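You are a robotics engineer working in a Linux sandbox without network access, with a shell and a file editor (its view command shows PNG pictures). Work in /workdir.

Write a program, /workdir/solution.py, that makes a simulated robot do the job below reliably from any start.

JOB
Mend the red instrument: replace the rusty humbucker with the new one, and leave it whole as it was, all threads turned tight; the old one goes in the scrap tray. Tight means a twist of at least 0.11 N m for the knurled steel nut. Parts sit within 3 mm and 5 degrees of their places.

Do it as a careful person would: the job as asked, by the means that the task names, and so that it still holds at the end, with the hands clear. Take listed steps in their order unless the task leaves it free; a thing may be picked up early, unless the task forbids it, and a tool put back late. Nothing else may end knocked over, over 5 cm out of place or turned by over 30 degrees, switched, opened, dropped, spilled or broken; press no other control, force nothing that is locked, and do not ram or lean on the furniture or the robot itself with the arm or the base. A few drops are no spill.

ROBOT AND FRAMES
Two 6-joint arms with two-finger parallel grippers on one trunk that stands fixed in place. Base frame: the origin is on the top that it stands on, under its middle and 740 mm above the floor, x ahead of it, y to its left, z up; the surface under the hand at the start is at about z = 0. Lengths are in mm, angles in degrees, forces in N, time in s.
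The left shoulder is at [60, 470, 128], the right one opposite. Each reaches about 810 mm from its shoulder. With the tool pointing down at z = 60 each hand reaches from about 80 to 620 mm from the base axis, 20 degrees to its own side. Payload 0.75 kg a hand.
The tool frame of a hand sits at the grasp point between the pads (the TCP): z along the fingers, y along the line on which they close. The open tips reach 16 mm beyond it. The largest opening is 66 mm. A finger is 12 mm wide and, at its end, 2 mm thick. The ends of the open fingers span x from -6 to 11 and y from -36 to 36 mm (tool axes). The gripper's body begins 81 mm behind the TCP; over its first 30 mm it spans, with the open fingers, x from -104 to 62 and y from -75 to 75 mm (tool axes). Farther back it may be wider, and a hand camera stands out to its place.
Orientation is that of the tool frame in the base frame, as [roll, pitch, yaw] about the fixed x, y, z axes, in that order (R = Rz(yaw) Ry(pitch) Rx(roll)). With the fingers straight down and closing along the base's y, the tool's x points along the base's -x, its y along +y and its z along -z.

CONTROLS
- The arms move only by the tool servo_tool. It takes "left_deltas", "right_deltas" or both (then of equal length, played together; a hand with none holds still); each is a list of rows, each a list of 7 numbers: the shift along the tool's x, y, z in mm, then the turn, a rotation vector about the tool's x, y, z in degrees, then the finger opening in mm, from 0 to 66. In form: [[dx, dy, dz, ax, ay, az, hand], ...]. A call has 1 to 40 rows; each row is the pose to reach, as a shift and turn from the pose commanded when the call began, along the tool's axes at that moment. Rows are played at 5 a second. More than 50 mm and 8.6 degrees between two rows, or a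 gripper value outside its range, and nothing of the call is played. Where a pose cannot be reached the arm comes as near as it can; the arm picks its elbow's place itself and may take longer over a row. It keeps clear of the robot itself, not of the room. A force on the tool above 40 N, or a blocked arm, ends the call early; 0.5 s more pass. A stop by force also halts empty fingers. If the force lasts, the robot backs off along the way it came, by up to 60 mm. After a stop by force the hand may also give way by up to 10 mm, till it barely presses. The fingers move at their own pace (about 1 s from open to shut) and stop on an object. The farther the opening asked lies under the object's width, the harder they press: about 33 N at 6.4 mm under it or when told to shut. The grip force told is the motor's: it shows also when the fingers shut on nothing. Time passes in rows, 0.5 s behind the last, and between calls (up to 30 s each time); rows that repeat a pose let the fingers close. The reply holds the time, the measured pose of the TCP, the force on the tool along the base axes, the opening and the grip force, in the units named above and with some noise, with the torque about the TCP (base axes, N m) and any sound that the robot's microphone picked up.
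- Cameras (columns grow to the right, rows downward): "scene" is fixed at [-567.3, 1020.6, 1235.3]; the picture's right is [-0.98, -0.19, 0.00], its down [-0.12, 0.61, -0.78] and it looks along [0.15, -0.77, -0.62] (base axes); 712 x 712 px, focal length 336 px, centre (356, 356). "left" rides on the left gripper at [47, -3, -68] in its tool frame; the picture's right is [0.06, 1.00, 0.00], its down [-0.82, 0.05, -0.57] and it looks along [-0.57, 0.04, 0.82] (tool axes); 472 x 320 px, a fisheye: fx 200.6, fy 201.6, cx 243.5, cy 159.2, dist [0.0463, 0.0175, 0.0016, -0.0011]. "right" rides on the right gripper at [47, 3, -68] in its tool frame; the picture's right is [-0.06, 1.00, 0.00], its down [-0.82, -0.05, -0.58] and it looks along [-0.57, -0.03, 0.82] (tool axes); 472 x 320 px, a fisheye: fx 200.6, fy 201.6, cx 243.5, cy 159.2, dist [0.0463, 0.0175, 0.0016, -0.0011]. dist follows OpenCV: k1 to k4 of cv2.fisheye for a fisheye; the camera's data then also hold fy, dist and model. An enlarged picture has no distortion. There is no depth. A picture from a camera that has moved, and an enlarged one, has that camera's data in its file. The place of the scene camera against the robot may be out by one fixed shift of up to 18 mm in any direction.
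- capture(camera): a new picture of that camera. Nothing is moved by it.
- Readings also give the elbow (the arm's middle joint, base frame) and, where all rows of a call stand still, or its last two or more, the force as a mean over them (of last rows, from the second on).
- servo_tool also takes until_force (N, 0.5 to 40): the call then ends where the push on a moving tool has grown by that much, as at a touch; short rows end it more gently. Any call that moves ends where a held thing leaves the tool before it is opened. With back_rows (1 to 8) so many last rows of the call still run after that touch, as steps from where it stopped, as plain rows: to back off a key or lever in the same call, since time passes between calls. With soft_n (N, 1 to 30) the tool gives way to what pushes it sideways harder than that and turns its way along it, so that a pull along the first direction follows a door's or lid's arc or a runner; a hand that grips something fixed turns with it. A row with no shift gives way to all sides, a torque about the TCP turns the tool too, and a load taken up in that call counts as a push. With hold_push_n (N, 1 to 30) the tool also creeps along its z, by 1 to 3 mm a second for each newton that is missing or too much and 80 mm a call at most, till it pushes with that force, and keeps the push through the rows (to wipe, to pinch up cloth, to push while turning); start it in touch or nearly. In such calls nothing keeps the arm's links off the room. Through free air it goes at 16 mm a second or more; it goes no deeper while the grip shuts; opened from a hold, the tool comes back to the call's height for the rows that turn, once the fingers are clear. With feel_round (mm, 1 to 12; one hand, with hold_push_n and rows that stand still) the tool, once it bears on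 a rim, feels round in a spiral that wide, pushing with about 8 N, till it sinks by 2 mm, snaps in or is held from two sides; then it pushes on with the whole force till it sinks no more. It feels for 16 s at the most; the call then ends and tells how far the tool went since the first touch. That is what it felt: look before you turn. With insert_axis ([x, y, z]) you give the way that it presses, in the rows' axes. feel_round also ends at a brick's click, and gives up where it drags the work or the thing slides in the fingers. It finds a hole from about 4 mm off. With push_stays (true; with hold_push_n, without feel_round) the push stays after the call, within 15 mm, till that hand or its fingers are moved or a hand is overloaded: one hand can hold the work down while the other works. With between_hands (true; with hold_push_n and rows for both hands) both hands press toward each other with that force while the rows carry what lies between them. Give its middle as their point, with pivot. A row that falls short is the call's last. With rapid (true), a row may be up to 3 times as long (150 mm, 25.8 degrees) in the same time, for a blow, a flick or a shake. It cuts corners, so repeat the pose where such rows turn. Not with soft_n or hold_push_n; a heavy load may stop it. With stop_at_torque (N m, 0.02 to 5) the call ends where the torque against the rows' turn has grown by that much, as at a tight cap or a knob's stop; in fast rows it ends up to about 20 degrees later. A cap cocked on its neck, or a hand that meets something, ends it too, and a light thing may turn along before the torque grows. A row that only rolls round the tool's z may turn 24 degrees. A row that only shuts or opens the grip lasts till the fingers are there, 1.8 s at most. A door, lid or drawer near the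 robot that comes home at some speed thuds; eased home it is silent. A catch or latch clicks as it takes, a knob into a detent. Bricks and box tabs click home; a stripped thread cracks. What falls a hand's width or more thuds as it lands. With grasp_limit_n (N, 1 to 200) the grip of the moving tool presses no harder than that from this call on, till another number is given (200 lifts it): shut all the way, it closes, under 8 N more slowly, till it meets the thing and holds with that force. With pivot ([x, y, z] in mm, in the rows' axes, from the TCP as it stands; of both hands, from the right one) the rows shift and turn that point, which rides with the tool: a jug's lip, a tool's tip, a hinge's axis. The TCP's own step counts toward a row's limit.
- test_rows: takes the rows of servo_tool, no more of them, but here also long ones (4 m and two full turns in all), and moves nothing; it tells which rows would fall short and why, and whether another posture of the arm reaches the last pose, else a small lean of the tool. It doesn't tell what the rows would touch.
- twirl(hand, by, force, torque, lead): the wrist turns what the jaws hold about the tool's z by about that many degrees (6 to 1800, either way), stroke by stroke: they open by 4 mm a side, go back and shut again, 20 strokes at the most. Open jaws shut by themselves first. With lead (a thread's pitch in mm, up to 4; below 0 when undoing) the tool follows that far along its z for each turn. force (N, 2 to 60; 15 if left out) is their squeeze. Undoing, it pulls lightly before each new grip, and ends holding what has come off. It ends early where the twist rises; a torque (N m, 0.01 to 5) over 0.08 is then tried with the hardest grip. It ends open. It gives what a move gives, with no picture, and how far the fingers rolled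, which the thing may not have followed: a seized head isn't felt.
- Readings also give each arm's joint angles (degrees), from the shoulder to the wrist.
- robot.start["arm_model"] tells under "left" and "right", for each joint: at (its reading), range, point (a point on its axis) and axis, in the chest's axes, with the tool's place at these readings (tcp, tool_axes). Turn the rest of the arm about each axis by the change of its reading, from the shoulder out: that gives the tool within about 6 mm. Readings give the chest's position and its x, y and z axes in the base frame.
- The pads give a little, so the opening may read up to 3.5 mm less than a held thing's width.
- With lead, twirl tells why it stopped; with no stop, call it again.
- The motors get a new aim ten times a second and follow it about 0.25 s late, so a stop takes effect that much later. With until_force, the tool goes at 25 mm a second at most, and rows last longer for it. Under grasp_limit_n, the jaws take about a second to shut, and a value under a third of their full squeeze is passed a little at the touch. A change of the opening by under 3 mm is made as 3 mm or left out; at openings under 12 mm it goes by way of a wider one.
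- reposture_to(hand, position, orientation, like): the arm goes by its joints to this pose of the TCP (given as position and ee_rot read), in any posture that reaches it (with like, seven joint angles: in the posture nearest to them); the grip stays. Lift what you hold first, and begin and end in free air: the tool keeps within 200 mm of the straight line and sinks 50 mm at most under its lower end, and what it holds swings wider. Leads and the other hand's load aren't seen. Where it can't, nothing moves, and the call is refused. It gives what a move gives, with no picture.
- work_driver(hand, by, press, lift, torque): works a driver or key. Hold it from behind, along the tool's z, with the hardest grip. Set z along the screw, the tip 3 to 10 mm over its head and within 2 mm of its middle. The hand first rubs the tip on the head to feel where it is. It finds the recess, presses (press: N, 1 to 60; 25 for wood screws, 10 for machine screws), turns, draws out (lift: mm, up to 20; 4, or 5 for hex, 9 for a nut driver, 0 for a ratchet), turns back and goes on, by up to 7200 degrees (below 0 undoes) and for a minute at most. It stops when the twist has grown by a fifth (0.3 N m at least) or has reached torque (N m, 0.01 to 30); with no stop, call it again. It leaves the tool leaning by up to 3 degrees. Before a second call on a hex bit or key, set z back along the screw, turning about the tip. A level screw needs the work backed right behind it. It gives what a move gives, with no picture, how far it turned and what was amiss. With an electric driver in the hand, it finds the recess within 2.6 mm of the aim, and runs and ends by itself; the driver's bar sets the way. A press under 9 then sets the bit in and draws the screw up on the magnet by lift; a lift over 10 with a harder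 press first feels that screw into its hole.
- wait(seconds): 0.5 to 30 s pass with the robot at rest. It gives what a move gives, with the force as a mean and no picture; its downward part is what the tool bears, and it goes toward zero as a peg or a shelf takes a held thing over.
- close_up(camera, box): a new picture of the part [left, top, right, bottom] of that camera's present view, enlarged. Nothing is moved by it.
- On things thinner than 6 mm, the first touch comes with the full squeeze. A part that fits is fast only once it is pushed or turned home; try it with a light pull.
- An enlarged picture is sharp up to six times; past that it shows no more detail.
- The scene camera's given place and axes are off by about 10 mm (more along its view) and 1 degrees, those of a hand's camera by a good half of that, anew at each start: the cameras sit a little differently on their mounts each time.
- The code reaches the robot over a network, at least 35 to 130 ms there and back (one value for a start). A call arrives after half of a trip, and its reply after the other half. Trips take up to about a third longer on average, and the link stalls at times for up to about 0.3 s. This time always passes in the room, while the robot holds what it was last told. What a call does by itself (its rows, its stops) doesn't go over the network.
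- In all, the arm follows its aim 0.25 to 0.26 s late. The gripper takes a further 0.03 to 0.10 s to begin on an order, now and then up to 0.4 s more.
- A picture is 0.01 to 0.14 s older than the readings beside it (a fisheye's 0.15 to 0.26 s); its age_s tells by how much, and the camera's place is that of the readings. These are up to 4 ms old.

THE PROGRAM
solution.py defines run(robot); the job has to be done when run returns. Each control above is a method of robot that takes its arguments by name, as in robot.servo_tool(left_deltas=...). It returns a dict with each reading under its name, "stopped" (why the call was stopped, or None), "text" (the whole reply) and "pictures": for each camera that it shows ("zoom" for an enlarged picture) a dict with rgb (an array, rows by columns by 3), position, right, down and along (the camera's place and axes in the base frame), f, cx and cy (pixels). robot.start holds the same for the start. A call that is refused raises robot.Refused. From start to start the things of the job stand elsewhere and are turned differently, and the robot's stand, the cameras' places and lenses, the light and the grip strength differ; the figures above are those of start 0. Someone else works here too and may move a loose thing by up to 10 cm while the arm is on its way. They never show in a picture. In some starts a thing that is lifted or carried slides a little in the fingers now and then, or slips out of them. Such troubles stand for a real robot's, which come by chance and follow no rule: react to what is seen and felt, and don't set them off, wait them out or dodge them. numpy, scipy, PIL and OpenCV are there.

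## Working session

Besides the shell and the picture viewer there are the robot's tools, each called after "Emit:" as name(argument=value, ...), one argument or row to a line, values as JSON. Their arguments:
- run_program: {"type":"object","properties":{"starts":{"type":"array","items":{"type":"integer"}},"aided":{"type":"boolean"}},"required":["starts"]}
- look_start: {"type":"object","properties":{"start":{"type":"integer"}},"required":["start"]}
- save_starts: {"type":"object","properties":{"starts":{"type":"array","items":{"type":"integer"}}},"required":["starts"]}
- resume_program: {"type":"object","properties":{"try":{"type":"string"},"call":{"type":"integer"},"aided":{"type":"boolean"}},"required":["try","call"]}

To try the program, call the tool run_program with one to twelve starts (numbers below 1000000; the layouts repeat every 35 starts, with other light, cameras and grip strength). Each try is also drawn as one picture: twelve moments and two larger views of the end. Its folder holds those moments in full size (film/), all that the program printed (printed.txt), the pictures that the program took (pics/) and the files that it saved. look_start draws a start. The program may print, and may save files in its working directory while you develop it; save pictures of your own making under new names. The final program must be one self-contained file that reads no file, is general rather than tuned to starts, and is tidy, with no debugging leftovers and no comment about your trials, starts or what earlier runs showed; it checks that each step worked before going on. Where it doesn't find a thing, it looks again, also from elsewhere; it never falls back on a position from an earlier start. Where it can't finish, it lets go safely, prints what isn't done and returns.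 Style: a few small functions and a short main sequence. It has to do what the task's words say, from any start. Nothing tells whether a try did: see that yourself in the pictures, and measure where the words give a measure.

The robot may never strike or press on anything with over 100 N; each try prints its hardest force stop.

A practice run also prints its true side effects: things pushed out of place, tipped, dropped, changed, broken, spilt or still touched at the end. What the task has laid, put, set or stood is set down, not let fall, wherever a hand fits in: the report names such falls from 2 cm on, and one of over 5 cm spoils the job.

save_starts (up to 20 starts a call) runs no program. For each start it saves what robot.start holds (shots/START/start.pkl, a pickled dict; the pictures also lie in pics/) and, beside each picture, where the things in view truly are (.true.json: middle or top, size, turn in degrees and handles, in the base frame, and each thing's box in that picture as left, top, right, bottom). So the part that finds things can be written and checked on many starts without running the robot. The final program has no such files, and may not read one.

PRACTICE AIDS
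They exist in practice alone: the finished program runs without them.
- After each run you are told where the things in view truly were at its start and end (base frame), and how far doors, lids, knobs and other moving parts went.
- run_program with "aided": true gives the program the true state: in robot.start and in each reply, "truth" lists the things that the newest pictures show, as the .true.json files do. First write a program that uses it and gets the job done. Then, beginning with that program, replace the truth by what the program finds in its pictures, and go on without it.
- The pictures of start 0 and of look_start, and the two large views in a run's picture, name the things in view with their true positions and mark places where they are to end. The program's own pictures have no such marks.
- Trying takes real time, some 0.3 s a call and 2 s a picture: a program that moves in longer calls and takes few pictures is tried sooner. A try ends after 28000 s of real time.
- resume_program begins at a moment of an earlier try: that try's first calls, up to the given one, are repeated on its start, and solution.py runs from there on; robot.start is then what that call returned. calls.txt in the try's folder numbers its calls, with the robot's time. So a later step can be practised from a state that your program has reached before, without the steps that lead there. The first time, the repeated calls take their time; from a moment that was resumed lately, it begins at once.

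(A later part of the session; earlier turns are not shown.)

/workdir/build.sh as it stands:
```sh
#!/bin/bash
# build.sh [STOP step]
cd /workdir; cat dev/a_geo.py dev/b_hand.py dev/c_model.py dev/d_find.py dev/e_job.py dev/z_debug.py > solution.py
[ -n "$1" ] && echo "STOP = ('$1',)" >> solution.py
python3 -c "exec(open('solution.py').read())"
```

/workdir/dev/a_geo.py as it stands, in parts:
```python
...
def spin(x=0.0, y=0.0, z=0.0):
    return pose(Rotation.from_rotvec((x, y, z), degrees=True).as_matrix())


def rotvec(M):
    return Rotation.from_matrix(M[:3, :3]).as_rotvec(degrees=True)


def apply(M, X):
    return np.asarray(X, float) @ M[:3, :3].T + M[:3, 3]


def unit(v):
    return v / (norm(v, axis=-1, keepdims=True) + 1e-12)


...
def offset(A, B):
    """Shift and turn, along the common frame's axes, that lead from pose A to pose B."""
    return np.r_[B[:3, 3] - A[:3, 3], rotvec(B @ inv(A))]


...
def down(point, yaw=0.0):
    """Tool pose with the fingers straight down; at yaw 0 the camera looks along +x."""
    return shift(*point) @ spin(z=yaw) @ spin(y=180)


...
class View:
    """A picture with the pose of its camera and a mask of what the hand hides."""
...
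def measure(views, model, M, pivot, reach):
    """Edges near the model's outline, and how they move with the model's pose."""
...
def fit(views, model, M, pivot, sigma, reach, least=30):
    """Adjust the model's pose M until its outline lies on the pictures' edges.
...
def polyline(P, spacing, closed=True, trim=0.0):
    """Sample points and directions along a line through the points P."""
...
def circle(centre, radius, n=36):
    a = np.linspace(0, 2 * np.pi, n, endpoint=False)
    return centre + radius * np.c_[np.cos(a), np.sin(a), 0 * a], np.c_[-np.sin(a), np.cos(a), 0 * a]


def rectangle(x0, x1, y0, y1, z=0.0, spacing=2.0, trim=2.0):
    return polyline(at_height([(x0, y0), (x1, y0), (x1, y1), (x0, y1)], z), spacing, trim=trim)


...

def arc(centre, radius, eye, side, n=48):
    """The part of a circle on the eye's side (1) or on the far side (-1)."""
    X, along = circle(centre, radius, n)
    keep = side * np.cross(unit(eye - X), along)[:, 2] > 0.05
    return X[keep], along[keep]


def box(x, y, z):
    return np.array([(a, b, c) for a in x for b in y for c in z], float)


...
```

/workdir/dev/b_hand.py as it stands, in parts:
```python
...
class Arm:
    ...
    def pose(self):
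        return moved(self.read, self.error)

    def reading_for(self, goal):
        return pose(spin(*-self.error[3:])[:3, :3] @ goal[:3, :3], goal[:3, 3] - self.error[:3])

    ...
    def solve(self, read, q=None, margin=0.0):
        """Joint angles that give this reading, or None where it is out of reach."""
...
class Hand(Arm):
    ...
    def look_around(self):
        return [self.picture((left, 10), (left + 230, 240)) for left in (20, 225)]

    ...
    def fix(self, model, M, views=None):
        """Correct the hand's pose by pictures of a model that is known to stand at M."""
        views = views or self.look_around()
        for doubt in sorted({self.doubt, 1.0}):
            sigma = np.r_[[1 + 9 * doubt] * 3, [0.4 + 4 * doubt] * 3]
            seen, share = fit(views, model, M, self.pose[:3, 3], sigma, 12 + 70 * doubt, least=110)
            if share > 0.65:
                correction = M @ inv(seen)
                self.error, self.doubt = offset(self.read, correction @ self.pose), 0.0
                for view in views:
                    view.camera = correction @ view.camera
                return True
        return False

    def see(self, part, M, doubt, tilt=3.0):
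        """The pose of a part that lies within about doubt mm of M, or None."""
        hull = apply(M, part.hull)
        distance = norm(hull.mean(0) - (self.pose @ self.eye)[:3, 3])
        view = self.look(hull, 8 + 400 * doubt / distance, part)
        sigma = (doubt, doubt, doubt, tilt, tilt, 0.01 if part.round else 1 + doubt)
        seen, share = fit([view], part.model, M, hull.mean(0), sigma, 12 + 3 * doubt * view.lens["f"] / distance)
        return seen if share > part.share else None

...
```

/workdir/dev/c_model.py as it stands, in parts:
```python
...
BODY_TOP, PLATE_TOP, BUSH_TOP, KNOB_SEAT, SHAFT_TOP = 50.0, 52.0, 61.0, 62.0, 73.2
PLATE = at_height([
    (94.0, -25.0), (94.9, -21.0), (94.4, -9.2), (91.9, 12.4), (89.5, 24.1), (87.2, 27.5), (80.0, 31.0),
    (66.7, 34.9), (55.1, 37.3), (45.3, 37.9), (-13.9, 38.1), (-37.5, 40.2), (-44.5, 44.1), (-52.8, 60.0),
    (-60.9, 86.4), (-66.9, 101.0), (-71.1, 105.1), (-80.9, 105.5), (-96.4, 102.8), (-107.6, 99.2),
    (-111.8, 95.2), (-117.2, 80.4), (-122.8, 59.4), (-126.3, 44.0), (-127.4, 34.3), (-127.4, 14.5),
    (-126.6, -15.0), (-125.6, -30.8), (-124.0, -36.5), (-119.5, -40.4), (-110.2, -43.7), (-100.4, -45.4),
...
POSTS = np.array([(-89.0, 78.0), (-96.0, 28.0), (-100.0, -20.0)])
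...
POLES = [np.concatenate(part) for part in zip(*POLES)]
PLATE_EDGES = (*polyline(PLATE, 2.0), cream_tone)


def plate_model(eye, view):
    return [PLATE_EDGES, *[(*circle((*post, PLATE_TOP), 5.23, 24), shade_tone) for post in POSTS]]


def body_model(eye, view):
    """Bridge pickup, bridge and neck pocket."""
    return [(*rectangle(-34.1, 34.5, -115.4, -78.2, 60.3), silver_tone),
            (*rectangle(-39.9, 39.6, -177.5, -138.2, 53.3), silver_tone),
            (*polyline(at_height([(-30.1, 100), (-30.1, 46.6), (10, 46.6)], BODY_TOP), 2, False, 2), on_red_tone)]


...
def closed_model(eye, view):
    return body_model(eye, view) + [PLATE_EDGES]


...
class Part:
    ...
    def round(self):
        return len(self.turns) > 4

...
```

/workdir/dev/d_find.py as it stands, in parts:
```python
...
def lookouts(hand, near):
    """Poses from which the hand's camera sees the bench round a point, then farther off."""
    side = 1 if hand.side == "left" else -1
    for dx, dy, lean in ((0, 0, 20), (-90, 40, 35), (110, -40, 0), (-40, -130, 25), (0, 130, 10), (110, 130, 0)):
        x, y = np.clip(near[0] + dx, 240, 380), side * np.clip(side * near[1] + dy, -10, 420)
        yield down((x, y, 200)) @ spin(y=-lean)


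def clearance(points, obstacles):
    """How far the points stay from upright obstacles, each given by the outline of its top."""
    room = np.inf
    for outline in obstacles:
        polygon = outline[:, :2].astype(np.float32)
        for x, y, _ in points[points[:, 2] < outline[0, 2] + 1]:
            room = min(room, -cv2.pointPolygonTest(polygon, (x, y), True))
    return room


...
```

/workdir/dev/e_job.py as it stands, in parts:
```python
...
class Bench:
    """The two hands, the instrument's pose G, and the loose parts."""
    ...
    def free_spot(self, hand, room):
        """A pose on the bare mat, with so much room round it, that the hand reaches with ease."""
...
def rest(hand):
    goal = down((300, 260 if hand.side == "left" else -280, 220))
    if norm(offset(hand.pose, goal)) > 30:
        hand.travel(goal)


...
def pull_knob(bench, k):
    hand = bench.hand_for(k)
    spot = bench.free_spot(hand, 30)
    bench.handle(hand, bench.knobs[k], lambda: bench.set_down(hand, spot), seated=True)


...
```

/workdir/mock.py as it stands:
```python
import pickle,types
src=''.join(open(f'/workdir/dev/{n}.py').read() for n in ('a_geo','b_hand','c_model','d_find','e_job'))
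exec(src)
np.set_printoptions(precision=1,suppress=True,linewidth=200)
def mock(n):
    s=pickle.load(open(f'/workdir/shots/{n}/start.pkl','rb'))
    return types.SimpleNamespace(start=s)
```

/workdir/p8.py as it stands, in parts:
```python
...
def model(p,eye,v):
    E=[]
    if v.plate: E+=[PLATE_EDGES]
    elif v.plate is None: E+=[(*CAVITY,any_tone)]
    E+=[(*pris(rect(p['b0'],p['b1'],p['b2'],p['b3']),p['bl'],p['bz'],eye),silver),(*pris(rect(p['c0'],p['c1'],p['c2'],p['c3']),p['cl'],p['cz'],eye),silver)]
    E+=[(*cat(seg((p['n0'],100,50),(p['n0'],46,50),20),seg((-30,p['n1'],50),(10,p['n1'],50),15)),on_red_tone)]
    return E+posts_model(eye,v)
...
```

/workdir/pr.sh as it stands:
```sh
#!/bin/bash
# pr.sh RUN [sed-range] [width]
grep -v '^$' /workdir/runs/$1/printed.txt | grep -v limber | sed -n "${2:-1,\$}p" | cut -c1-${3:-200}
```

View /workdir/m.png

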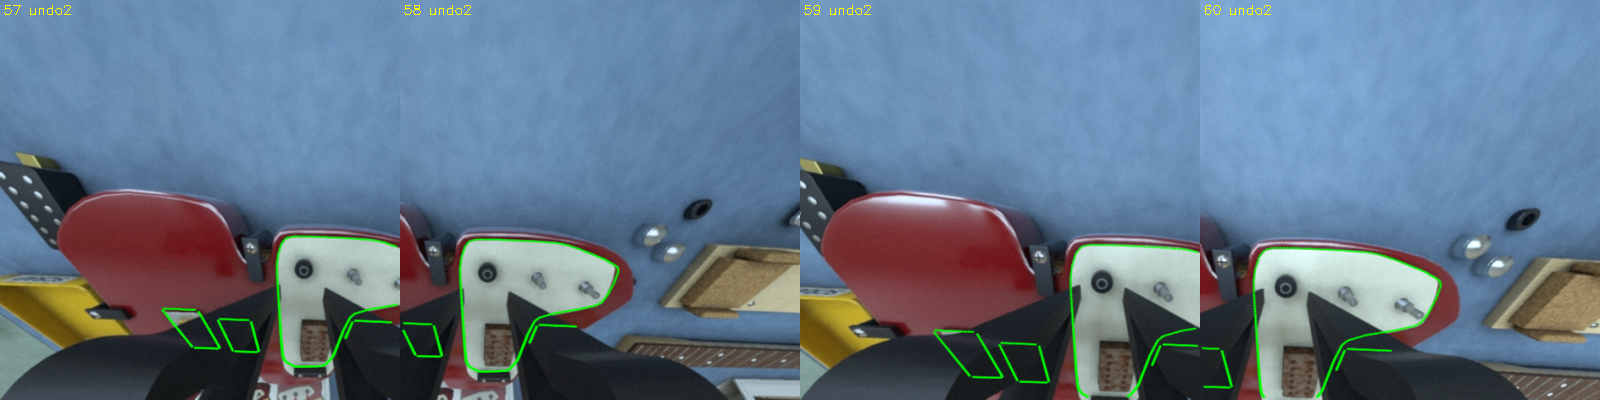

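```bash
cd /workdir && python3 - <<'E'
p='dev/a_geo.py';s=open(p).read()
s=s.replace('''def arc(centre''','''def facing(rim, eye):
    """The sides of an outline that face the eye."""
    X, along = rim
    keep = np.cross(along, unit(eye - X))[:, 2] < -0.1
    return X[keep], along[keep]


def in_sight(line, eye, corners):
    """The part of a line that a box does not hide from the eye."""
    X, along = line
    t = (np.array([corners.min(0), corners.max(0)])[:, None] - X) / (eye - X + 1e-9)
    keep = np.maximum(t.min(0).max(1), 0) > t.max(0).min(1)
    return X[keep], along[keep]


def arc(centre''')
open(p,'w').write(s)
p='dev/c_model.py';s=open(p).read()
s=s.replace('''PLATE_EDGES = (*polyline(PLATE, 2.0), cream_tone)


def plate_model(eye, view):
    return [PLATE_EDGES, *[(*circle((*post, PLATE_TOP), 5.23, 24), shade_tone) for post in POSTS]]
''','''PLATE_RIM = polyline(PLATE, 2.0)
WINDOW = rectangle(-36.1, 36.1, -20.05, 20.05, PLATE_TOP, trim=4)
REST_FOOT = rectangle(60, 72, -29, 24, PLATE_TOP, trim=4)


def plate_edges(eye):
    """The plate's rim, where the thumb rest does not hide it, and the foot of the thumb rest."""
    return [(*in_sight(PLATE_RIM, eye, box((59, 73), (-30, 25), (52, 67))), cream_tone),
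            (*facing(REST_FOOT, eye), shade_tone)]


def plate_model(eye, view):
    return plate_edges(eye) + [(*circle((*post, PLATE_TOP), 5.23, 24), shade_tone) for post in POSTS]
''')
s=s.replace('''    return body_model(eye, view) + [PLATE_EDGES]''','''    return body_model(eye, view) + plate_edges(eye) + [(*facing(WINDOW, eye), shade_tone)]''')
open(p,'w').write(s)
p='dev/d_find.py';s=open(p).read()
s=s.replace("@ spin(y=-lean)","@ spin(y=lean)")
open(p,'w').write(s)
E
cat > rp.py <<'E'
"""replay logged fits with the present models: rp.py RUN NAME"""
import sys
exec(open('/workdir/mock.py').read())
np.set_printoptions(precision=2)
def load(run):
    L=pickle.load(open(f'/workdir/runs/{run}/log.pkl','rb'))
    for l in L:l['pic']['rgb']=cv2.imdecode(l['pic']['rgb'],1)
    return L
def groups(L,name):
    G={}
    for i,l in enumerate(L):
        for f in l['fits']:
            if f['name']==name:
                v=View(l['pic'],f['camera']);v.hidden=np.unpackbits(f['hidden'])[:v.hidden.size].reshape(v.hidden.shape);v.gap=l['gap'];v.id=i;v.log=l
                G.setdefault((f['M0'].tobytes(),f['M'].tobytes(),f['reach']),(f,[]))[1].append(v)
    return list(G.values())
def dd(M,f):
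    d=M@inv(f['M0']);return np.r_[apply(d,f['pivot'])-f['pivot'],rotvec(d)]
def resid(views,model,M,k):
    """median signed offset in mm-ish px of the k-th edge group"""
    J,pl,w=measure(views,lambda e,v:[model(e,v)[k]],M,M[:3,3],3)
    ok=w[:,0]>.2
    if ok.sum()<4:return (0,np.nan)
    return int(ok.sum()),round(float(np.median(pl[ok,0]/norm(J[ok,:2],axis=1))),2)
if __name__=='__main__':
    L=load(sys.argv[1]);model=globals()[sys.argv[2]]
    for f,vs in groups(L,sys.argv[2]):
        M,sh=fit(vs,model,f['M0'],f['pivot'],f['sigma'],f['reach'])
        print([v.id for v in vs],vs[0].log['pose'][:3,3].round(),f"{f['share']:.2f}",dd(f['M'],f),f'| {sh:.2f}',dd(M,f)-dd(f['M'],f),*[resid(vs,model,M,int(k)) for k in sys.argv[3:]])
E
python3 rp.py 040_start3 closed_model 4 5
```

```text
[4, 5] [361.  59. 199.] 0.95 [-10.37  -2.97   2.54   2.53  -3.76  -3.13] | 0.96 [-0.26 -0.22  0.26  0.08 -0.1   0.02] (48, -1.09) (96, -0.09)
[6, 7] [287. 156. 169.] 0.95 [ 2.03  3.03 -2.75 -0.24  0.16 -0.88] | 0.95 [-0.09 -0.02  0.09  0.02 -0.03  0.01] (0, nan) (11, -0.17)
[8, 9] [287.  27. 149.] 0.97 [-1.97 -0.8  -0.69 -1.21 -0.16  0.58] | 0.99 [-0.31 -0.57  0.04  0.23 -0.16  0.06] (44, -1.01) (68, -0.1)
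[10, 11] [ 259. -258.  201.] 0.90 [ 6.18  0.62 -0.11 -2.46 -2.32  3.46] | 0.91 [-0.15 -0.04  0.03  0.   -0.04 -0.01] (0, nan) (45, -0.33)
[13, 14] [ 258. -259.  199.] 0.89 [-0.12  0.7   0.02 -0.11 -0.02  0.09] | 0.90 [-0.1  -0.04 -0.    0.01 -0.04 -0.  ] (0, nan) (41, -0.34)
[19, 20] [250. 175. 197.] 0.91 [ 0.54 -2.85  4.5   0.79  0.03 -0.63] | 0.91 [-0.31 -0.14  0.19  0.05 -0.09  0.02] (0, nan) (43, -0.59)
[21, 22] [279.  63. 144.] 0.98 [ 0.04  1.97 -4.29 -0.05  0.21  0.36] | 0.98 [ 0.18  0.04  0.01 -0.02  0.1  -0.01] (4, -2.93) (0, nan)
[24, 25] [279.  63. 103.] 0.99 [-0.7  -0.27 -0.48  0.01  0.03 -0.61] | 0.99 [ 0.  0. -0. -0.  0.  0.] (0, nan) (0, nan)
[29, 30] [250. 176. 201.] 0.90 [ 0.82 -1.53  4.75  0.05 -0.27  0.3 ] | 0.90 [-0.3  -0.16  0.18  0.05 -0.09  0.02] (0, nan) (48, -0.57)
[31, 32] [271.  13. 142.] 0.95 [-0.9   2.23 -4.67 -0.9  -0.13  0.6 ] | 1.00 [-0.23  0.41 -0.02 -0.2  -0.15 -0.07] (44, -0.41) (20, 0.19)
[34, 35] [272.  13. 106.] 0.89 [-0.25 -0.66 -0.14  0.07  0.05 -0.61] | 1.00 [-0.16  0.16 -0.   -0.1  -0.18 -0.06] (42, -0.55) (16, 0.08)
[39, 40] [250. 176. 199.] 0.90 [ 0.91 -1.61  4.85  0.82  0.14 -0.01] | 0.91 [-0.31 -0.15  0.21  0.06 -0.08  0.03] (0, nan) (48, -0.61)
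[41, 42] [279.  63. 114.] 0.99 [-0.35  1.67 -4.98 -0.11  0.44 -0.1 ] | 0.99 [0. 0. 0. 0. 0. 0.] (0, nan) (0, nan)
[43, 44] [279.  63.  86.] 0.96 [-0.78  0.09 -1.12 -0.36 -0.27 -0.43] | 0.96 [0. 0. 0. 0. 0. 0.] (0, nan) (0, nan)
[47, 48] [250. 176. 199.] 0.90 [ 1.34 -1.84  5.99  0.48 -0.2   0.49] | 0.91 [-0.3  -0.15  0.19  0.05 -0.08  0.02] (0, nan) (48, -0.6)
[49, 50] [272.  12. 115.] 0.92 [-0.48  1.21 -6.13 -0.45  0.04  0.43] | 1.00 [-0.4   0.93  0.04 -0.54 -0.4  -0.24] (38, -0.53) (14, 0.19)
[51, 52] [272.  12.  93.] 0.91 [-0.55 -0.35  1.02 -0.06 -0.01 -0.41] | 1.00 [-0.18  0.48  0.06 -0.35 -0.29 -0.18] (36, -0.7) (12, 0.06)
[55, 56] [249. 175. 201.] 0.91 [ 1.19 -1.08  5.48  0.46 -0.01  0.03] | 0.92 [-0.3  -0.15  0.17  0.05 -0.08  0.02] (0, nan) (48, -0.65)
[57, 58] [267. -36. 115.] 0.84 [ 4.24  1.69 -1.18 -1.08  6.41 -0.22] | 1.00 [-5.89 -2.13 -4.35  1.   -7.03  1.4 ] (44, -0.35) (20, -0.07)
[59, 60] [266. -35.  88.] 0.86 [-3.39  1.22 -2.38 -0.97 -1.23 -0.35] | 0.77 [ 0.14  0.02 -0.91 -0.27  0.18 -0.04] (19, 2.65) (22, -3.92)
```

```bash
cd /workdir && for x in 59.3 60.7; do sed -i "s/REST_FOOT = rectangle([0-9.]*,/REST_FOOT = rectangle($x,/" dev/c_model.py; python3 rp.py 040_start3 closed_model 4 5 | grep -v 'nan) (' | sed 's/.*|//'; echo; done
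```

```text
 0.92 [-0.02 -0.14  0.13  0.05 -0.01  0.01] (48, -1.99) (96, -0.12)
 0.99 [-0.43 -0.61  0.04  0.25 -0.23  0.08] (44, -1.49) (70, -0.09)
 0.98 [ 0.18  0.04  0.01 -0.02  0.1  -0.01] (4, -2.95) (0, nan)
 1.00 [-0.45  0.51 -0.05 -0.25 -0.29 -0.1 ] (44, -0.62) (20, 0.28)
 1.00 [-0.24  0.31 -0.01 -0.21 -0.28 -0.11] (42, -0.71) (16, 0.2)
 1.00 [-0.52  1.09  0.04 -0.64 -0.51 -0.29] (38, -0.7) (14, 0.3)
 1.00 [-0.23  0.56  0.06 -0.41 -0.38 -0.22] (36, -0.89) (12, 0.17)
 1.00 [-6.04 -2.38 -4.66  1.16 -7.24  1.46] (44, -0.48) (20, -0.04)
 0.76 [ 0.42  0.3  -0.42 -0.49  1.   -0.24] (20, -1.8) (22, -4.16)

 0.96 [-0.08 -0.16  0.16  0.05 -0.03  0.01] (48, -0.5) (96, -0.11)
 0.99 [-0.15 -0.47  0.05  0.2  -0.07  0.03] (44, -0.59) (66, -0.14)
 0.98 [ 0.18  0.04  0.01 -0.02  0.1  -0.01] (4, -2.92) (0, nan)
 0.99 [ 0.01  0.25  0.01 -0.12  0.01 -0.03] (44, -0.23) (20, 0.09)
 1.00 [-0.08 -0.02  0.01  0.01 -0.09 -0.01] (42, -0.37) (16, -0.01)
 1.00 [-0.28  0.75  0.04 -0.43 -0.28 -0.18] (39, -0.36) (14, 0.07)
 1.00 [-0.12  0.39  0.06 -0.28 -0.2  -0.14] (36, -0.55) (12, -0.06)
 1.00 [-5.74 -1.88 -4.04  0.84 -6.82  1.34] (44, -0.21) (20, -0.11)
 0.76 [ 0.16  0.01 -0.94 -0.24  0.26 -0.07] (16, 2.2) (22, -4.06)
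```

```bash
cd /workdir && python3 - <<'E'
import re
p='dev/c_model.py';s=open(p).read()
s=re.sub(r"REST_FOOT = rectangle\([0-9.]*, 72","REST_FOOT = rectangle(61.3, 71",s)
open(p,'w').write(s)
p='dev/b_hand.py';s=open(p).read()
old=s[s.index("        views = views or self.look_around()"):s.index("    def see(self")]
new='''        views, tries = views or self.look_around(), []
        for doubt in sorted({min(self.doubt, 0.4), 1.0}):
            sigma = np.r_[[1 + 9 * doubt] * 3, [0.4 + 4 * doubt] * 3]
            tries.append(fit(views, model, M, self.pose[:3, 3], sigma, 12 + 70 * doubt, least=110))
            if tries[-1][1] > 0.88:
                break
        seen, share = max(tries, key=lambda found: found[1])
        if share > 0.68:
            correction = M @ inv(seen)
            self.error, self.doubt = offset(self.read, correction @ self.pose), 0.0
            for view in views:
                view.camera = correction @ view.camera
        return share > 0.68

'''
s=s.replace(old,new)
open(p,'w').write(s)
p='dev/e_job.py';s=open(p).read()
s=s.replace("bench.free_spot(hand, 30)","bench.free_spot(hand, 38)")
open(p,'w').write(s)
E
cat > sm.sh <<'E'
#!/bin/bash
# sm.sh RUNPREFIX : one line per start + troubles
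for d in /workdir/runs/$1_start*; do echo "$(basename $d): $(grep -E 'FAILED|FINISHED' $d/printed.txt | head -1 | cut -c1-260) [$(grep '^==' $d/printed.txt | tail -1)]"; grep -E '^Trying|fix False|see_held False' $d/printed.txt | cut -c1-100 | sort | uniq -c; grep -A25 'CRASH' $d/printed.txt | grep -v '^$' | tail -7; done
E
chmod +x sm.sh; ./build.sh
```

```text
(no output)
```

Emit:
run_program(
  starts=[0,3],
  aided=true,
)

```text
start 0: the program ran to its end; ended at 30 s after 24 calls; force stops 0; side effects: none; picture: runs/041_start0/film.png
truly, at the start (base frame, mm): new humbucker middle [169.0, -265.0, 14.0], turned 145.0 degrees; scratch plate middle [349.0, 17.0, 58.0], turned -90.0 degrees; knurled steel nut middle [277.0, 65.0, 56.0], turned -90.0 degrees; dome knob middle [277.0, 65.0, 71.0], turned -90.0 degrees; rusty humbucker middle [366.0, -13.0, 50.0], turned -90.0 degrees; scrap tray top [319.0, -349.0, 4.0], turned -81.0 degrees; bass neck middle [415.0, 566.0, 13.0], turned -90.0 degrees; scrap tray middle [319.0, -349.0, 15.0], turned -81.0 degrees; bass tuner middle [204.0, 440.0, 28.0], turned -88.0 degrees; bass tuner middle [201.0, 555.0, 28.0], turned -94.0 degrees; bass tuner middle [202.0, 325.0, 28.0], turned -92.0 degrees; folded teal t-shirt middle [324.0, -648.0, 31.0], turned -89.0 degrees; folded teal t-shirt middle [327.0, -644.0, 10.0], turned -91.0 degrees; bass tuner middle [204.0, 670.0, 28.0], turned -87.0 degrees; leaflet middle [606.0, 757.0, 133.0], turned -90.0 degrees; leaflet middle [616.0, -102.0, 133.0], turned -93.0 degrees
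truly, at the end (base frame, mm): new humbucker middle [169.0, -265.0, 14.0], turned 145.0 degrees; scratch plate middle [349.0, 17.0, 58.0], turned -90.0 degrees; knurled steel nut middle [277.0, 65.0, 56.0], turned -90.0 degrees; knurled steel nut middle [270.0, 15.0, 56.0], turned -90.0 degrees; knurled steel nut middle [266.0, -33.0, 56.0], turned -90.0 degrees; dome knob middle [277.0, 65.0, 71.0], turned -90.0 degrees; dome knob middle [270.0, 15.0, 71.0], turned -90.0 degrees; rusty humbucker middle [366.0, -13.0, 50.0], turned -90.0 degrees; scrap tray top [319.0, -349.0, 4.0], turned -81.0 degrees; scrap tray middle [319.0, -349.0, 15.0], turned -81.0 degrees; bass tuner middle [202.0, 325.0, 28.0], turned -92.0 degrees; bass tuner middle [204.0, 440.0, 28.0], turned -88.0 degrees; bass neck middle [415.0, 566.0, 13.0], turned -90.0 degrees; leaflet middle [616.0, -102.0, 133.0], turned -93.0 degrees; bass tuner middle [201.0, 555.0, 28.0], turned -94.0 degrees; folded teal t-shirt middle [324.0, -648.0, 31.0], turned -89.0 degrees

start 3: the program ran to its end; ended at 28 s after 24 calls; force stops 0; side effects: none; picture: runs/041_start3/film.png
truly, at the start (base frame, mm): new humbucker middle [237.0, -276.0, 14.0], turned 84.0 degrees; scratch plate middle [349.0, 17.0, 58.0], turned -90.0 degrees; knurled steel nut middle [277.0, 65.0, 56.0], turned -90.0 degrees; knurled steel nut middle [270.0, 15.0, 56.0], turned -90.0 degrees; knurled steel nut middle [266.0, -33.0, 56.0], turned -90.0 degrees; dome knob middle [277.0, 65.0, 71.0], turned -90.0 degrees; dome knob middle [270.0, 15.0, 71.0], turned -90.0 degrees; rusty humbucker middle [366.0, -13.0, 50.0], turned -90.0 degrees; scrap tray top [375.0, -360.0, 4.0], turned -89.0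 degrees; scrap tray middle [375.0, -360.0, 15.0], turned -89.0 degrees; leaflet middle [620.0, -174.0, 133.0], turned -87.0 degrees; bass tuner middle [202.0, 325.0, 28.0], turned -92.0 degrees
truly, at the end (base frame, mm): new humbucker middle [237.0, -276.0, 14.0], turned 84.0 degrees; scratch plate middle [349.0, 17.0, 58.0], turned -90.0 degrees; knurled steel nut middle [277.0, 65.0, 56.0], turned -90.0 degrees; knurled steel nut middle [270.0, 15.0, 56.0], turned -90.0 degrees; knurled steel nut middle [266.0, -33.0, 56.0], turned -90.0 degrees; dome knob middle [277.0, 65.0, 71.0], turned -90.0 degrees; dome knob middle [270.0, 15.0, 71.0], turned -90.0 degrees; rusty humbucker middle [366.0, -13.0, 50.0], turned -90.0 degrees; scrap tray top [375.0, -360.0, 4.0], turned -89.0 degrees; bass tuner middle [202.0, 325.0, 28.0], turned -92.0 degrees; scrap tray middle [375.0, -360.0, 15.0], turned -89.0 degrees; bass tuner middle [204.0, 440.0, 28.0], turned -88.0 degrees; leaflet middle [620.0, -174.0, 133.0], turned -87.0 degrees; bass neck middle [415.0, 566.0, 13.0], turned -90.0 degrees; bass tuner middle [201.0, 555.0, 28.0], turned -94.0 degrees; folded teal t-shirt middle [324.0, -648.0, 31.0], turned -89.0 degrees
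```

```bash
cd /workdir && ./sm.sh 041; python3 - <<'E'
p='dev/d_find.py';s=open(p).read()
old=s[s.index("    for dx, dy, lean in"):s.index("def clearance")]
new='''    for dx, dy, lean in ((0, 0, 20), (-20, 50, 35), (60, -40, 0), (-20, -130, 20), (0, 130, 15), (80, 130, 0)):
        x, y = np.clip(near[0], 250, 300) + dx, side * np.clip(side * near[1] + dy, 90, 420)
        lookout = down((x, y, 200)) @ spin(y=lean)
        if hand.solve(hand.reading_for(lookout), margin=20) is not None:
            yield lookout


'''
s=s.replace(old,new)
open(p,'w').write(s)
E
cat > t5.py <<'E'
exec(open('mock.py').read())
b=Bench(mock(31));h=b.left
for near in ((360,60),(100,0),(245,177),(500,400)):
  print(near)
  for M in lookouts(h,near): print('  ',M[:3,3],M[:3,2],h.solve(M))
E
python3 t5.py; ./build.sh
```

```text
041_start0: FAILED find the left hand cannot reach [360.  60. 200.] || 1.36 times; it has an f, cx and cy of its own ['run', 'find_instrument', 'travel', 'move', 'move'] [== find call 0]
041_start3: FAILED find the left hand cannot reach [360.  60. 200.] || 1.36 times; it has an f, cx and cy of its own ['run', 'find_instrument', 'travel', 'move', 'move'] [== find call 0]
(360, 60)
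   [360.  90. 200.] [ 0.  0. -1.] [51.7 26.1 58.4  0.  95.5 51.7]
   [280.  90. 200.] [-0.3  0.  -0.9] [ 52.8  24.2  63.8  16.3 103.8  55. ]
   [300. 190. 200.] [-0.3  0.  -1. ] [43.9  8.9 85.4 10.4 96.6 44. ]
   [380. 190. 200.] [ 0.  0. -1.] [41.2 13.  78.4  0.  88.6 41.1]
(100, 0)
   [250.  90. 200.] [-0.3  0.  -0.9] [ 55.8  20.2  70.   16.8 100.9  57.3]
   [310.  90. 200.] [ 0.  0. -1.] [56.7 19.2 69.2  0.  91.5 56.6]
   [230.  90. 200.] [-0.3  0.  -0.9] [57.9 17.9 73.6 17.1 99.1 59. ]
   [250. 130. 200.] [-0.3  0.  -1. ] [54.6 11.4 81.9 12.3 95.4 54.8]
   [330. 130. 200.] [ 0.  0. -1.] [51.6 14.8 75.8  0.  89.4 51.5]
(245, 177)
   [250. 177. 200.] [-0.3  0.  -0.9] [48.6  6.4 89.8 15.  97.2 48.7]
   [230. 227. 200.] [-0.6  0.  -0.8] [ 40.5   4.   97.5  22.8 105.4  41.3]
   [310. 137. 200.] [ 0.  0. -1.] [53.1 11.2 80.9  0.  87.9 53. ]
   [230.  90. 200.] [-0.3  0.  -0.9] [57.9 17.9 73.6 17.1 99.1 59. ]
   [250. 307. 200.] [-0.3  0.  -1. ] [ 34.  -12.3 110.1   8.4  94.7  33.7]
   [330. 307. 200.] [ 0.  0. -1.] [ 31.2  -8.  104.4   0.   83.6  31.1]
(500, 400)
   [300. 400. 200.] [-0.3  0.  -0.9] [ 12.8  -7.5 106.3   4.4 100.8  12.8]
   [360. 360. 200.] [ 0.  0. -1.] [ 20.2  -7.2 103.6   0.   83.6  20.1]
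   [280. 270. 200.] [-0.3  0.  -0.9] [34.8 -1.1 99.  11.4 98.6 34.8]
   [300. 420. 200.] [-0.3  0.  -1. ] [  9.8 -11.4 109.3   2.5  97.    9.7]
   [380. 420. 200.] [ 0.  0. -1.] [  8.9  -6.4 102.7   0.   83.7   8.9]
```

```bash
cd /workdir && sed -i 's/hand.reading_for(lookout), margin=20/hand.reading_for(lookout), margin=12/' dev/d_find.py && ./build.sh
```

```text
(no output)
```

Emit:
run_program(
  starts=[0,3],
  aided=true,
)

```text
start 0: the program ran to its end; ended at 1277 s after 1035 calls; force stops 0; side effects: plate nut is still touched; picture: runs/042_start0/film.png
truly, at the start (base frame, mm): new humbucker middle [169.0, -265.0, 14.0], turned 145.0 degrees; scratch plate middle [349.0, 17.0, 58.0], turned -90.0 degrees; knurled steel nut middle [277.0, 65.0, 56.0], turned -90.0 degrees; dome knob middle [277.0, 65.0, 71.0], turned -90.0 degrees; rusty humbucker middle [366.0, -13.0, 50.0], turned -90.0 degrees; scrap tray top [319.0, -349.0, 4.0], turned -81.0 degrees; bass neck middle [415.0, 566.0, 13.0], turned -90.0 degrees; scrap tray middle [319.0, -349.0, 15.0], turned -81.0 degrees; bass tuner middle [204.0, 440.0, 28.0], turned -88.0 degrees; bass tuner middle [201.0, 555.0, 28.0], turned -94.0 degrees; bass tuner middle [202.0, 325.0, 28.0], turned -92.0 degrees; folded teal t-shirt middle [324.0, -648.0, 31.0], turned -89.0 degrees; folded teal t-shirt middle [327.0, -644.0, 10.0], turned -91.0 degrees; bass tuner middle [204.0, 670.0, 28.0], turned -87.0 degrees; leaflet middle [606.0, 757.0, 133.0], turned -90.0 degrees; leaflet middle [616.0, -102.0, 133.0], turned -93.0 degrees
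truly, at the end (base frame, mm): new humbucker middle [366.0, -13.0, 50.0], turned 90.0 degrees; scratch plate middle [350.0, 16.0, 58.0], turned -90.0 degrees; knurled steel nut middle [277.0, 65.0, 56.0], turned -97.0 degrees; knurled steel nut middle [270.0, 15.0, 56.0], turned -102.0 degrees; dome knob middle [248.0, 181.0, 9.0], turned -89.0 degrees; rusty humbucker middle [310.0, -351.0, 18.0], turned -170.0 degrees; scrap tray top [319.0, -349.0, 4.0], turned -81.0 degrees; scrap tray middle [319.0, -349.0, 15.0], turned -81.0 degrees; bass tuner middle [202.0, 325.0, 28.0], turned -92.0 degrees; leaflet middle [616.0, -102.0, 133.0], turned -93.0 degrees; folded teal t-shirt middle [324.0, -648.0, 31.0], turned -89.0 degrees; folded teal t-shirt middle [327.0, -644.0, 10.0], turned -91.0 degrees; bass tuner middle [204.0, 440.0, 28.0], turned -88.0 degrees

start 3: the program ran to its end; ended at 641 s after 451 calls; force stops 0; side effects: new humbucker is still touched; scratch plate is still touched; picture: runs/042_start3/film.png
truly, at the start (base frame, mm): new humbucker middle [237.0, -276.0, 14.0], turned 84.0 degrees; scratch plate middle [349.0, 17.0, 58.0], turned -90.0 degrees; knurled steel nut middle [277.0, 65.0, 56.0], turned -90.0 degrees; knurled steel nut middle [270.0, 15.0, 56.0], turned -90.0 degrees; knurled steel nut middle [266.0, -33.0, 56.0], turned -90.0 degrees; dome knob middle [277.0, 65.0, 71.0], turned -90.0 degrees; dome knob middle [270.0, 15.0, 71.0], turned -90.0 degrees; rusty humbucker middle [366.0, -13.0, 50.0], turned -90.0 degrees; scrap tray top [375.0, -360.0, 4.0], turned -89.0 degrees; scrap tray middle [375.0, -360.0, 15.0], turned -89.0 degrees; leaflet middle [620.0, -174.0, 133.0], turned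 -87.0 degrees; bass tuner middle [202.0, 325.0, 28.0], turned -92.0 degrees
truly, at the end (base frame, mm): new humbucker middle [180.0, -118.0, 131.0], turned 90.0 degrees; scratch plate middle [311.0, 221.0, 119.0], turned -89.0 degrees; knurled steel nut middle [198.0, 170.0, 4.0], turned -59.0 degrees; knurled steel nut middle [201.0, 218.0, 4.0], turned -61.0 degrees; knurled steel nut middle [209.0, 122.0, 4.0], turned -48.0 degrees; dome knob middle [245.0, 178.0, 9.0], turned -88.0 degrees; dome knob middle [294.0, 180.0, 9.0], turned -88.0 degrees; rusty humbucker middle [362.0, -362.0, 18.0], turned 180.0 degrees; scrap tray top [375.0, -360.0, 4.0], turned -89.0 degrees; bass tuner middle [202.0, 325.0, 28.0], turned -92.0 degrees; bass tuner middle [204.0, 440.0, 28.0], turned -88.0 degrees; scrap tray middle [375.0, -360.0, 15.0], turned -89.0 degrees; bass neck middle [415.0, 566.0, 13.0], turned -90.0 degrees; bass tuner middle [201.0, 555.0, 28.0], turned -94.0 degrees; leaflet middle [620.0, -174.0, 133.0], turned -87.0 degrees
```

```bash
cd /workdir && ./sm.sh 042
```

```text
042_start0: FAILED CRASH nut1 Traceback (most recent call last): [== nut1 call 794]
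      1  > fix False [ -2.31 -10.91  -0.87  -3.32   0.84  -1.2 ]
      1  > fix False [ 0.    0.    0.   -1.05  4.21 -3.37]
      4  > fix False [0. 0. 0. 0. 0. 0.]
    reply = self.call(self.robot.servo_tool, **self.rows(aims), **options)
  File "solution.py", line 363, in call
    reply = control(**arguments)
  File "solution.py", line 1337, in g
    LAST[0] = f(**k)
              ~^^^^^
042_start3: FAILED CRASH new Traceback (most recent call last): [== new call 427]
      1  > fix False [ 0.   -0.    0.36 -1.04  3.75  3.15]
      1  > fix False [ 0.15  0.4   0.64 -1.98  3.53  3.86]
      1  > fix False [ 0.39  0.13  1.35 -1.37  3.52  4.13]
      1  > fix False [ 0.59  0.75  0.33 -1.26  3.76  3.5 ]
      1  > fix False [ 0.69  0.29  1.33 -1.22  3.79  3.84]
      1  > fix False [-0.49 -1.08  0.75  1.3   2.02 -3.14]
      2  > fix False [0. 0. 0. 0. 0. 0.]
    if self.play(aims[k:k + 40], opening, **options)["stopped"]:
       ~~~~~~~~~^^^^^^^^^^^^^^^^^^^^^^^^^^^^^^^^^^^^
  File "solution.py", line 1301, in rows
    out = _rows(self, *a, **k); TEXT[0] = extra(out)[:150]
  File "solution.py", line 412, in play
    reply = self.call(self.robot.servo_tool, **self.rows(aims), **options)
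  File "solution.py", line 363, in call
```

```bash
cd /workdir && for s in 0 3; do grep -A30 CRASH runs/042_start$s/printed.txt | grep -v '^$' | tail -3 | cut -c1-300; done; grep -B3 'fix False' runs/042_start0/printed.txt | grep -v '^--' | cut -c1-150;  ./pr.sh 042_start0 '/== nut1/,/FAILED/' 170 | tail -62
```

```text
Refused: row 1 steps farther than a row can; nothing moved
    LAST[0] = f(**k)
              ~^^^^^
  l travel [300.  90. 200.] miss [-1.6 -1.1 -0.5] [ 0.  -0.  -0.1] gap 65.8 c31 
   fit closed_model #[4, 5] share 0.34 d [ 6.34  6.87 -2.82] [-1.78 -1.08  1.44]
   fit closed_model #[4, 5] share 0.35 d [ 17.59  23.64 -14.8 ] [-0.38  2.07  1.86]
 > fix False [0. 0. 0. 0. 0. 0.]
   fit closed_model #[4, 5] share 0.24 d [10.87  2.62  1.65] [ 0.32 -3.07  2.84]
   fit closed_model #[4, 5] share 0.32 d [ -2.07  28.49 -20.52] [-0.94 -6.71  3.19]
 > fix False [0. 0. 0. 0. 0. 0.]
  l travel [280. 110. 200.] miss [-1.2 -0.5 -1.3] [0.3 0.2 0.2] gap 65.8 c35 
   fit closed_model #[6, 7] share 0.19 d [ 4.83 -1.35 -4.05] [-0.59 -3.37  1.26]
   fit closed_model #[6, 7] share 0.39 d [ -7.97 -13.08  -7.53] [-3.35 -3.02 -6.83]
 > fix False [0. 0. 0. 0. 0. 0.]
   fit closed_model #[6, 7] share 0.14 d [-7.84 -2.75  0.81] [2.64 2.34 1.02]
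   fit closed_model #[6, 7] share 0.14 d [15.31  1.45  1.53] [ 6.97 -6.65 -4.87]
 > fix False [0. 0. 0. 0. 0. 0.]
  r travel [ 240. -310.  200.] miss [ 0.   0.2 -0.2] [-0.   0.1 -0.1] gap 65.5 c81 
   fit closed_model #[24, 25] share 0.00 d [0. 0. 0.] [0. 0. 0.]
   fit closed_model #[24, 25] share 0.00 d [0. 0. 0.] [0. 0. 0.]
 > fix False [ -2.31 -10.91  -0.87  -3.32   0.84  -1.2 ]
  l travel [250.4 171.1 200. ] miss [-0.3  0.3 -0.2] [-0.2  0.2 -0.1] gap 65.8 c106 
   fit closed_model #[41, 42] share 0.00 d [ 0. -0.  0.] [0. 0. 0.]
   fit closed_model #[41, 42] share 0.00 d [ 0. -0.  0.] [0. 0. 0.]
 > fix False [ 0.    0.    0.   -1.05  4.21 -3.37]
  l grip at [268.7   8.4  70.3] j6 -164.9 F [-1.7, 4.9, -0.9] Tz 0.02 gap 27.8 c944 
  l roll at [269.3   7.8  70.1] j6 164.6 F [-1.5, 2.2, 0.5] Tz -0.04 gap 27.8 c945 
  l grip at [269.1   7.4  70.4] j6 164.7 F [-2.7, 3.7, -0.4] Tz -0.01 gap 15.8 c946 
  l tightening_stroke at [268.7   7.4  70.3] j6 143.3 F [-0.2, 0.9, 3.1] Tz 0.01 gap 15.8 c947 
  l tightening_stroke at [268.2   7.6  70.2] j6 122.1 F [-1.7, 2.7, 1.7] Tz 0.02 gap 15.8 c948 
  l tightening_stroke at [267.9   7.9  70. ] j6 100.6 F [-0.7, 0.4, 6.7] Tz 0.05 gap 15.8 c949 
  l tightening_stroke at [268.    8.3  70. ] j6 79.4 F [-1.8, 4.3, 1.6] Tz 0.04 gap 15.8 c950 
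  l tightening_stroke at [268.1   8.7  69.9] j6 57.9 F [-1.8, 5.3, 0.3] Tz 0.01 gap 15.8 c951 
  l tightening_stroke at [268.2   9.3  69.9] j6 36.3 F [-1.0, 2.3, 4.4] Tz 0.03 gap 15.8 c952 
  l tightening_stroke at [268.6   9.6  69.8] j6 14.4 F [-2.8, 7.2, 0.5] Tz 0.02 gap 15.8 c953 
  l tightening_stroke at [268.8   9.7  69.7] j6 -7.3 F [1.0, -0.1, 0.3] Tz 0.0 gap 15.8 c954 
  l tightening_stroke at [269.2   9.7  69.7] j6 -29.1 F [-0.5, 1.1, -0.2] Tz 0.01 gap 15.8 c955 
  l tightening_stroke at [269.7   9.3  69.8] j6 -50.7 F [-0.2, -1.7, 1.7] Tz 0.02 gap 15.8 c956 
  l tightening_stroke at [270.    9.   69.8] j6 -72.5 F [2.0, -2.5, -0.6] Tz 0.0 gap 15.8 c957 
  l tightening_stroke at [270.4   8.9  69.6] j6 -94.1 F [0.3, -1.0, -0.7] Tz 0.03 gap 15.8 c958 
  l tightening_stroke at [270.4   8.4  69.5] j6 -115.7 F [1.4, -2.5, 2.6] Tz 0.05 gap 15.8 c959 
  l tightening_stroke at [269.8   7.9  69.5] j6 -137.3 F [1.5, -4.3, 5.3] Tz 0.04 gap 15.8 c960 
  l tightening_stroke at [269.5   7.5  69.5] j6 -158.6 F [1.2, -2.6, -0.6] Tz 0.01 gap 15.8 c961 
  l tightening_stroke at [269.4   7.5  69.4] j6 -164.7 F [1.1, -1.1, 0.3] Tz 0.01 gap 15.8 c962 
 > tightening_stroke 0.000 idle 0.020
  l grip at [269.8   7.7  69.4] j6 -164.7 F [0.5, -1.6, -0.4] Tz -0.03 gap 27.8 c963 
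  l roll at [269.4   8.5  68.1] j6 164.4 F [-2.2, 2.7, 0.2] Tz -0.02 gap 27.8 c964 
  l feel [269.6   9.   70.5] miss [0.7 0.5 1.9] [-0.  -0.2 -0. ] gap 27.8 c965 
  l reach [269.7   8.9  70.5] miss [-0.5 -0.1  1.7] [0.1 0.  0. ] gap 27.8 c966 
  l reach [269.7   8.9  70.5] miss [-0.8  0.3 -0.2] [0.2 0.  0. ] gap 27.8 c967 
  l grip at [269.2   7.9  70.8] j6 163.8 F [1.2, -2.5, 1.8] Tz -0.02 gap 15.9 c968 
  l tightening_stroke at [268.9   7.8  70.7] j6 142.1 F [-0.9, 1.3, 2.2] Tz 0.0 gap 15.8 c969 
  l tightening_stroke at [268.6   8.1  70.7] j6 120.6 F [-0.5, -0.3, 3.7] Tz 0.06 gap 15.8 c970 
  l tightening_stroke at [268.3   8.4  70.7] j6 99.2 F [-0.9, 1.3, 1.0] Tz 0.03 gap 15.8 c971 
  l tightening_stroke at [268.1   8.6  70.7] j6 77.7 F [-1.3, 0.9, 3.0] Tz 0.07 gap 15.8 c972 
  l tightening_stroke at [268.1   8.7  70.7] j6 74.4 F [-0.2, -0.1, 1.0] Tz 0.03 gap 15.8 c973 
  l tightening_stroke at [268.2   9.   70.7] j6 53.1 F [0.3, -1.0, 3.7] Tz 0.03 gap 15.8 c978 
  l tightening_stroke at [268.4   9.4  70.5] j6 31.6 F [2.0, -3.2, 5.4] Tz 0.03 gap 15.8 c979 
  l tightening_stroke at [268.7   9.6  70.4] j6 10.2 F [1.2, -2.1, 0.5] Tz 0.07 gap 15.8 c980 
  l tightening_stroke at [268.7   9.6  70.4] j6 6.5 F [0.0, 0.5, 0.0] Tz 0.01 gap 15.8 c981 
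  l tightening_stroke at [269.1   9.5  70.5] j6 -15.1 F [0.6, -0.9, 1.2] Tz 0.0 gap 15.8 c986 
  l tightening_stroke at [269.5   9.4  70.5] j6 -36.5 F [1.2, -2.3, 3.1] Tz 0.09 gap 15.8 c987 
  l tightening_stroke at [269.8   9.5  70.4] j6 -58.2 F [0.7, -1.9, 1.1] Tz 0.02 gap 15.8 c992 
  l tightening_stroke at [270.    9.2  70.4] j6 -79.9 F [-0.4, 1.6, 0.3] Tz 0.03 gap 15.8 c993 
  l tightening_stroke at [270.    8.9  70.2] j6 -101.6 F [0.3, -0.3, 0.6] Tz 0.04 gap 15.8 c994 
  l tightening_stroke at [269.9   8.6  70.2] j6 -123.1 F [1.1, -2.3, 3.1] Tz 0.03 gap 15.8 c995 
  l tightening_stroke at [269.7   8.   70.2] j6 -144.5 F [1.6, -3.0, -0.7] Tz 0.04 gap 15.8 c996 
  l tightening_stroke at [269.5   7.8  70.2] j6 -164.4 F [-0.3, -0.7, 0.1] Tz 0.05 gap 15.8 c997 
 > tightening_stroke 0.000 idle 0.022
  l grip at [269.2   7.7  70.1] j6 -164.8 F [-1.3, 0.7, -0.3] Tz 0.01 gap 27.8 c998 
  l roll at [269.    8.2  69.5] j6 164.4 F [-1.1, 2.9, 0.1] Tz 0.0 gap 27.8 c999 
  l grip at [268.7   7.2  69.7] j6 164.9 F [-1.7, 2.8, 0.1] Tz 0.03 gap 15.8 c1000 
  l tightening_stroke at [268.2   7.2  69.6] j6 143.4 F [-1.3, 2.3, 0.9] Tz 0.02 gap 15.8 c1001 
  l tightening_stroke at [267.7   7.3  69.6] j6 121.9 F [-1.6, 1.1, 1.1] Tz 0.0 gap 15.8 c1002 
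  l tightening_stroke at [267.3   7.8  69.5] j6 100.6 F [-1.8, 4.2, 0.9] Tz 0.07 gap 15.8 c1003 
  l tightening_stroke at [267.3   7.8  69.5] j6 97.1 F [-0.1, 0.4, 3.2] Tz 0.05 gap 15.8 c1004 
  l tightening_stroke at [267.2   8.4  69.2] j6 75.5 F [-1.8, 3.4, 2.8] Tz 0.06 gap 15.8 c1009 
  l tightening_stroke at [267.4   8.8  69.2] j6 54.3 F [-1.0, 3.3, 3.3] Tz 0.02 gap 15.8 c1010 
  l tightening_stroke at [267.7   9.5  69.4] j6 33.0 F [-0.8, 2.8, 2.6] Tz 0.04 gap 15.8 c1011 
  l tightening_stroke at [268.2   9.9  69.3] j6 11.6 F [-1.9, 3.1, 0.1] Tz -0.01 gap 15.8 c1012 
  l tightening_stroke at [268.8  10.2  69.1] j6 -10.1 F [0.9, -0.7, -1.0] Tz 0.02 gap 15.8 c1013 
  l tightening_stroke at [269.2  10.3  69.2] j6 -31.6 F [-1.4, 3.8, 0.9] Tz 0.02 gap 15.8 c1014 
  l tightening_stroke at [270.1  10.3  69. ] j6 -53.0 F [0.9, -1.4, -0.3] Tz 0.08 gap 15.8 c1015 
  l tightening_stroke at [271.4  10.4  69. ] j6 -74.2 F [1.3, -0.8, 0.3] Tz 0.19 gap 15.8 c1020 
  l tightening_stroke at [271.8  10.5  69. ] j6 -77.6 F [1.3, -5.3, 3.3] Tz 0.21 gap 15.8 c1025 
  l tightening_stroke at [274.2  11.2  69.2] j6 -82.8 F [2.0, -1.6, 1.4] Tz -0.03 gap 14.2 c1030 
FAILED CRASH nut1 Traceback (most recent call last):
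```

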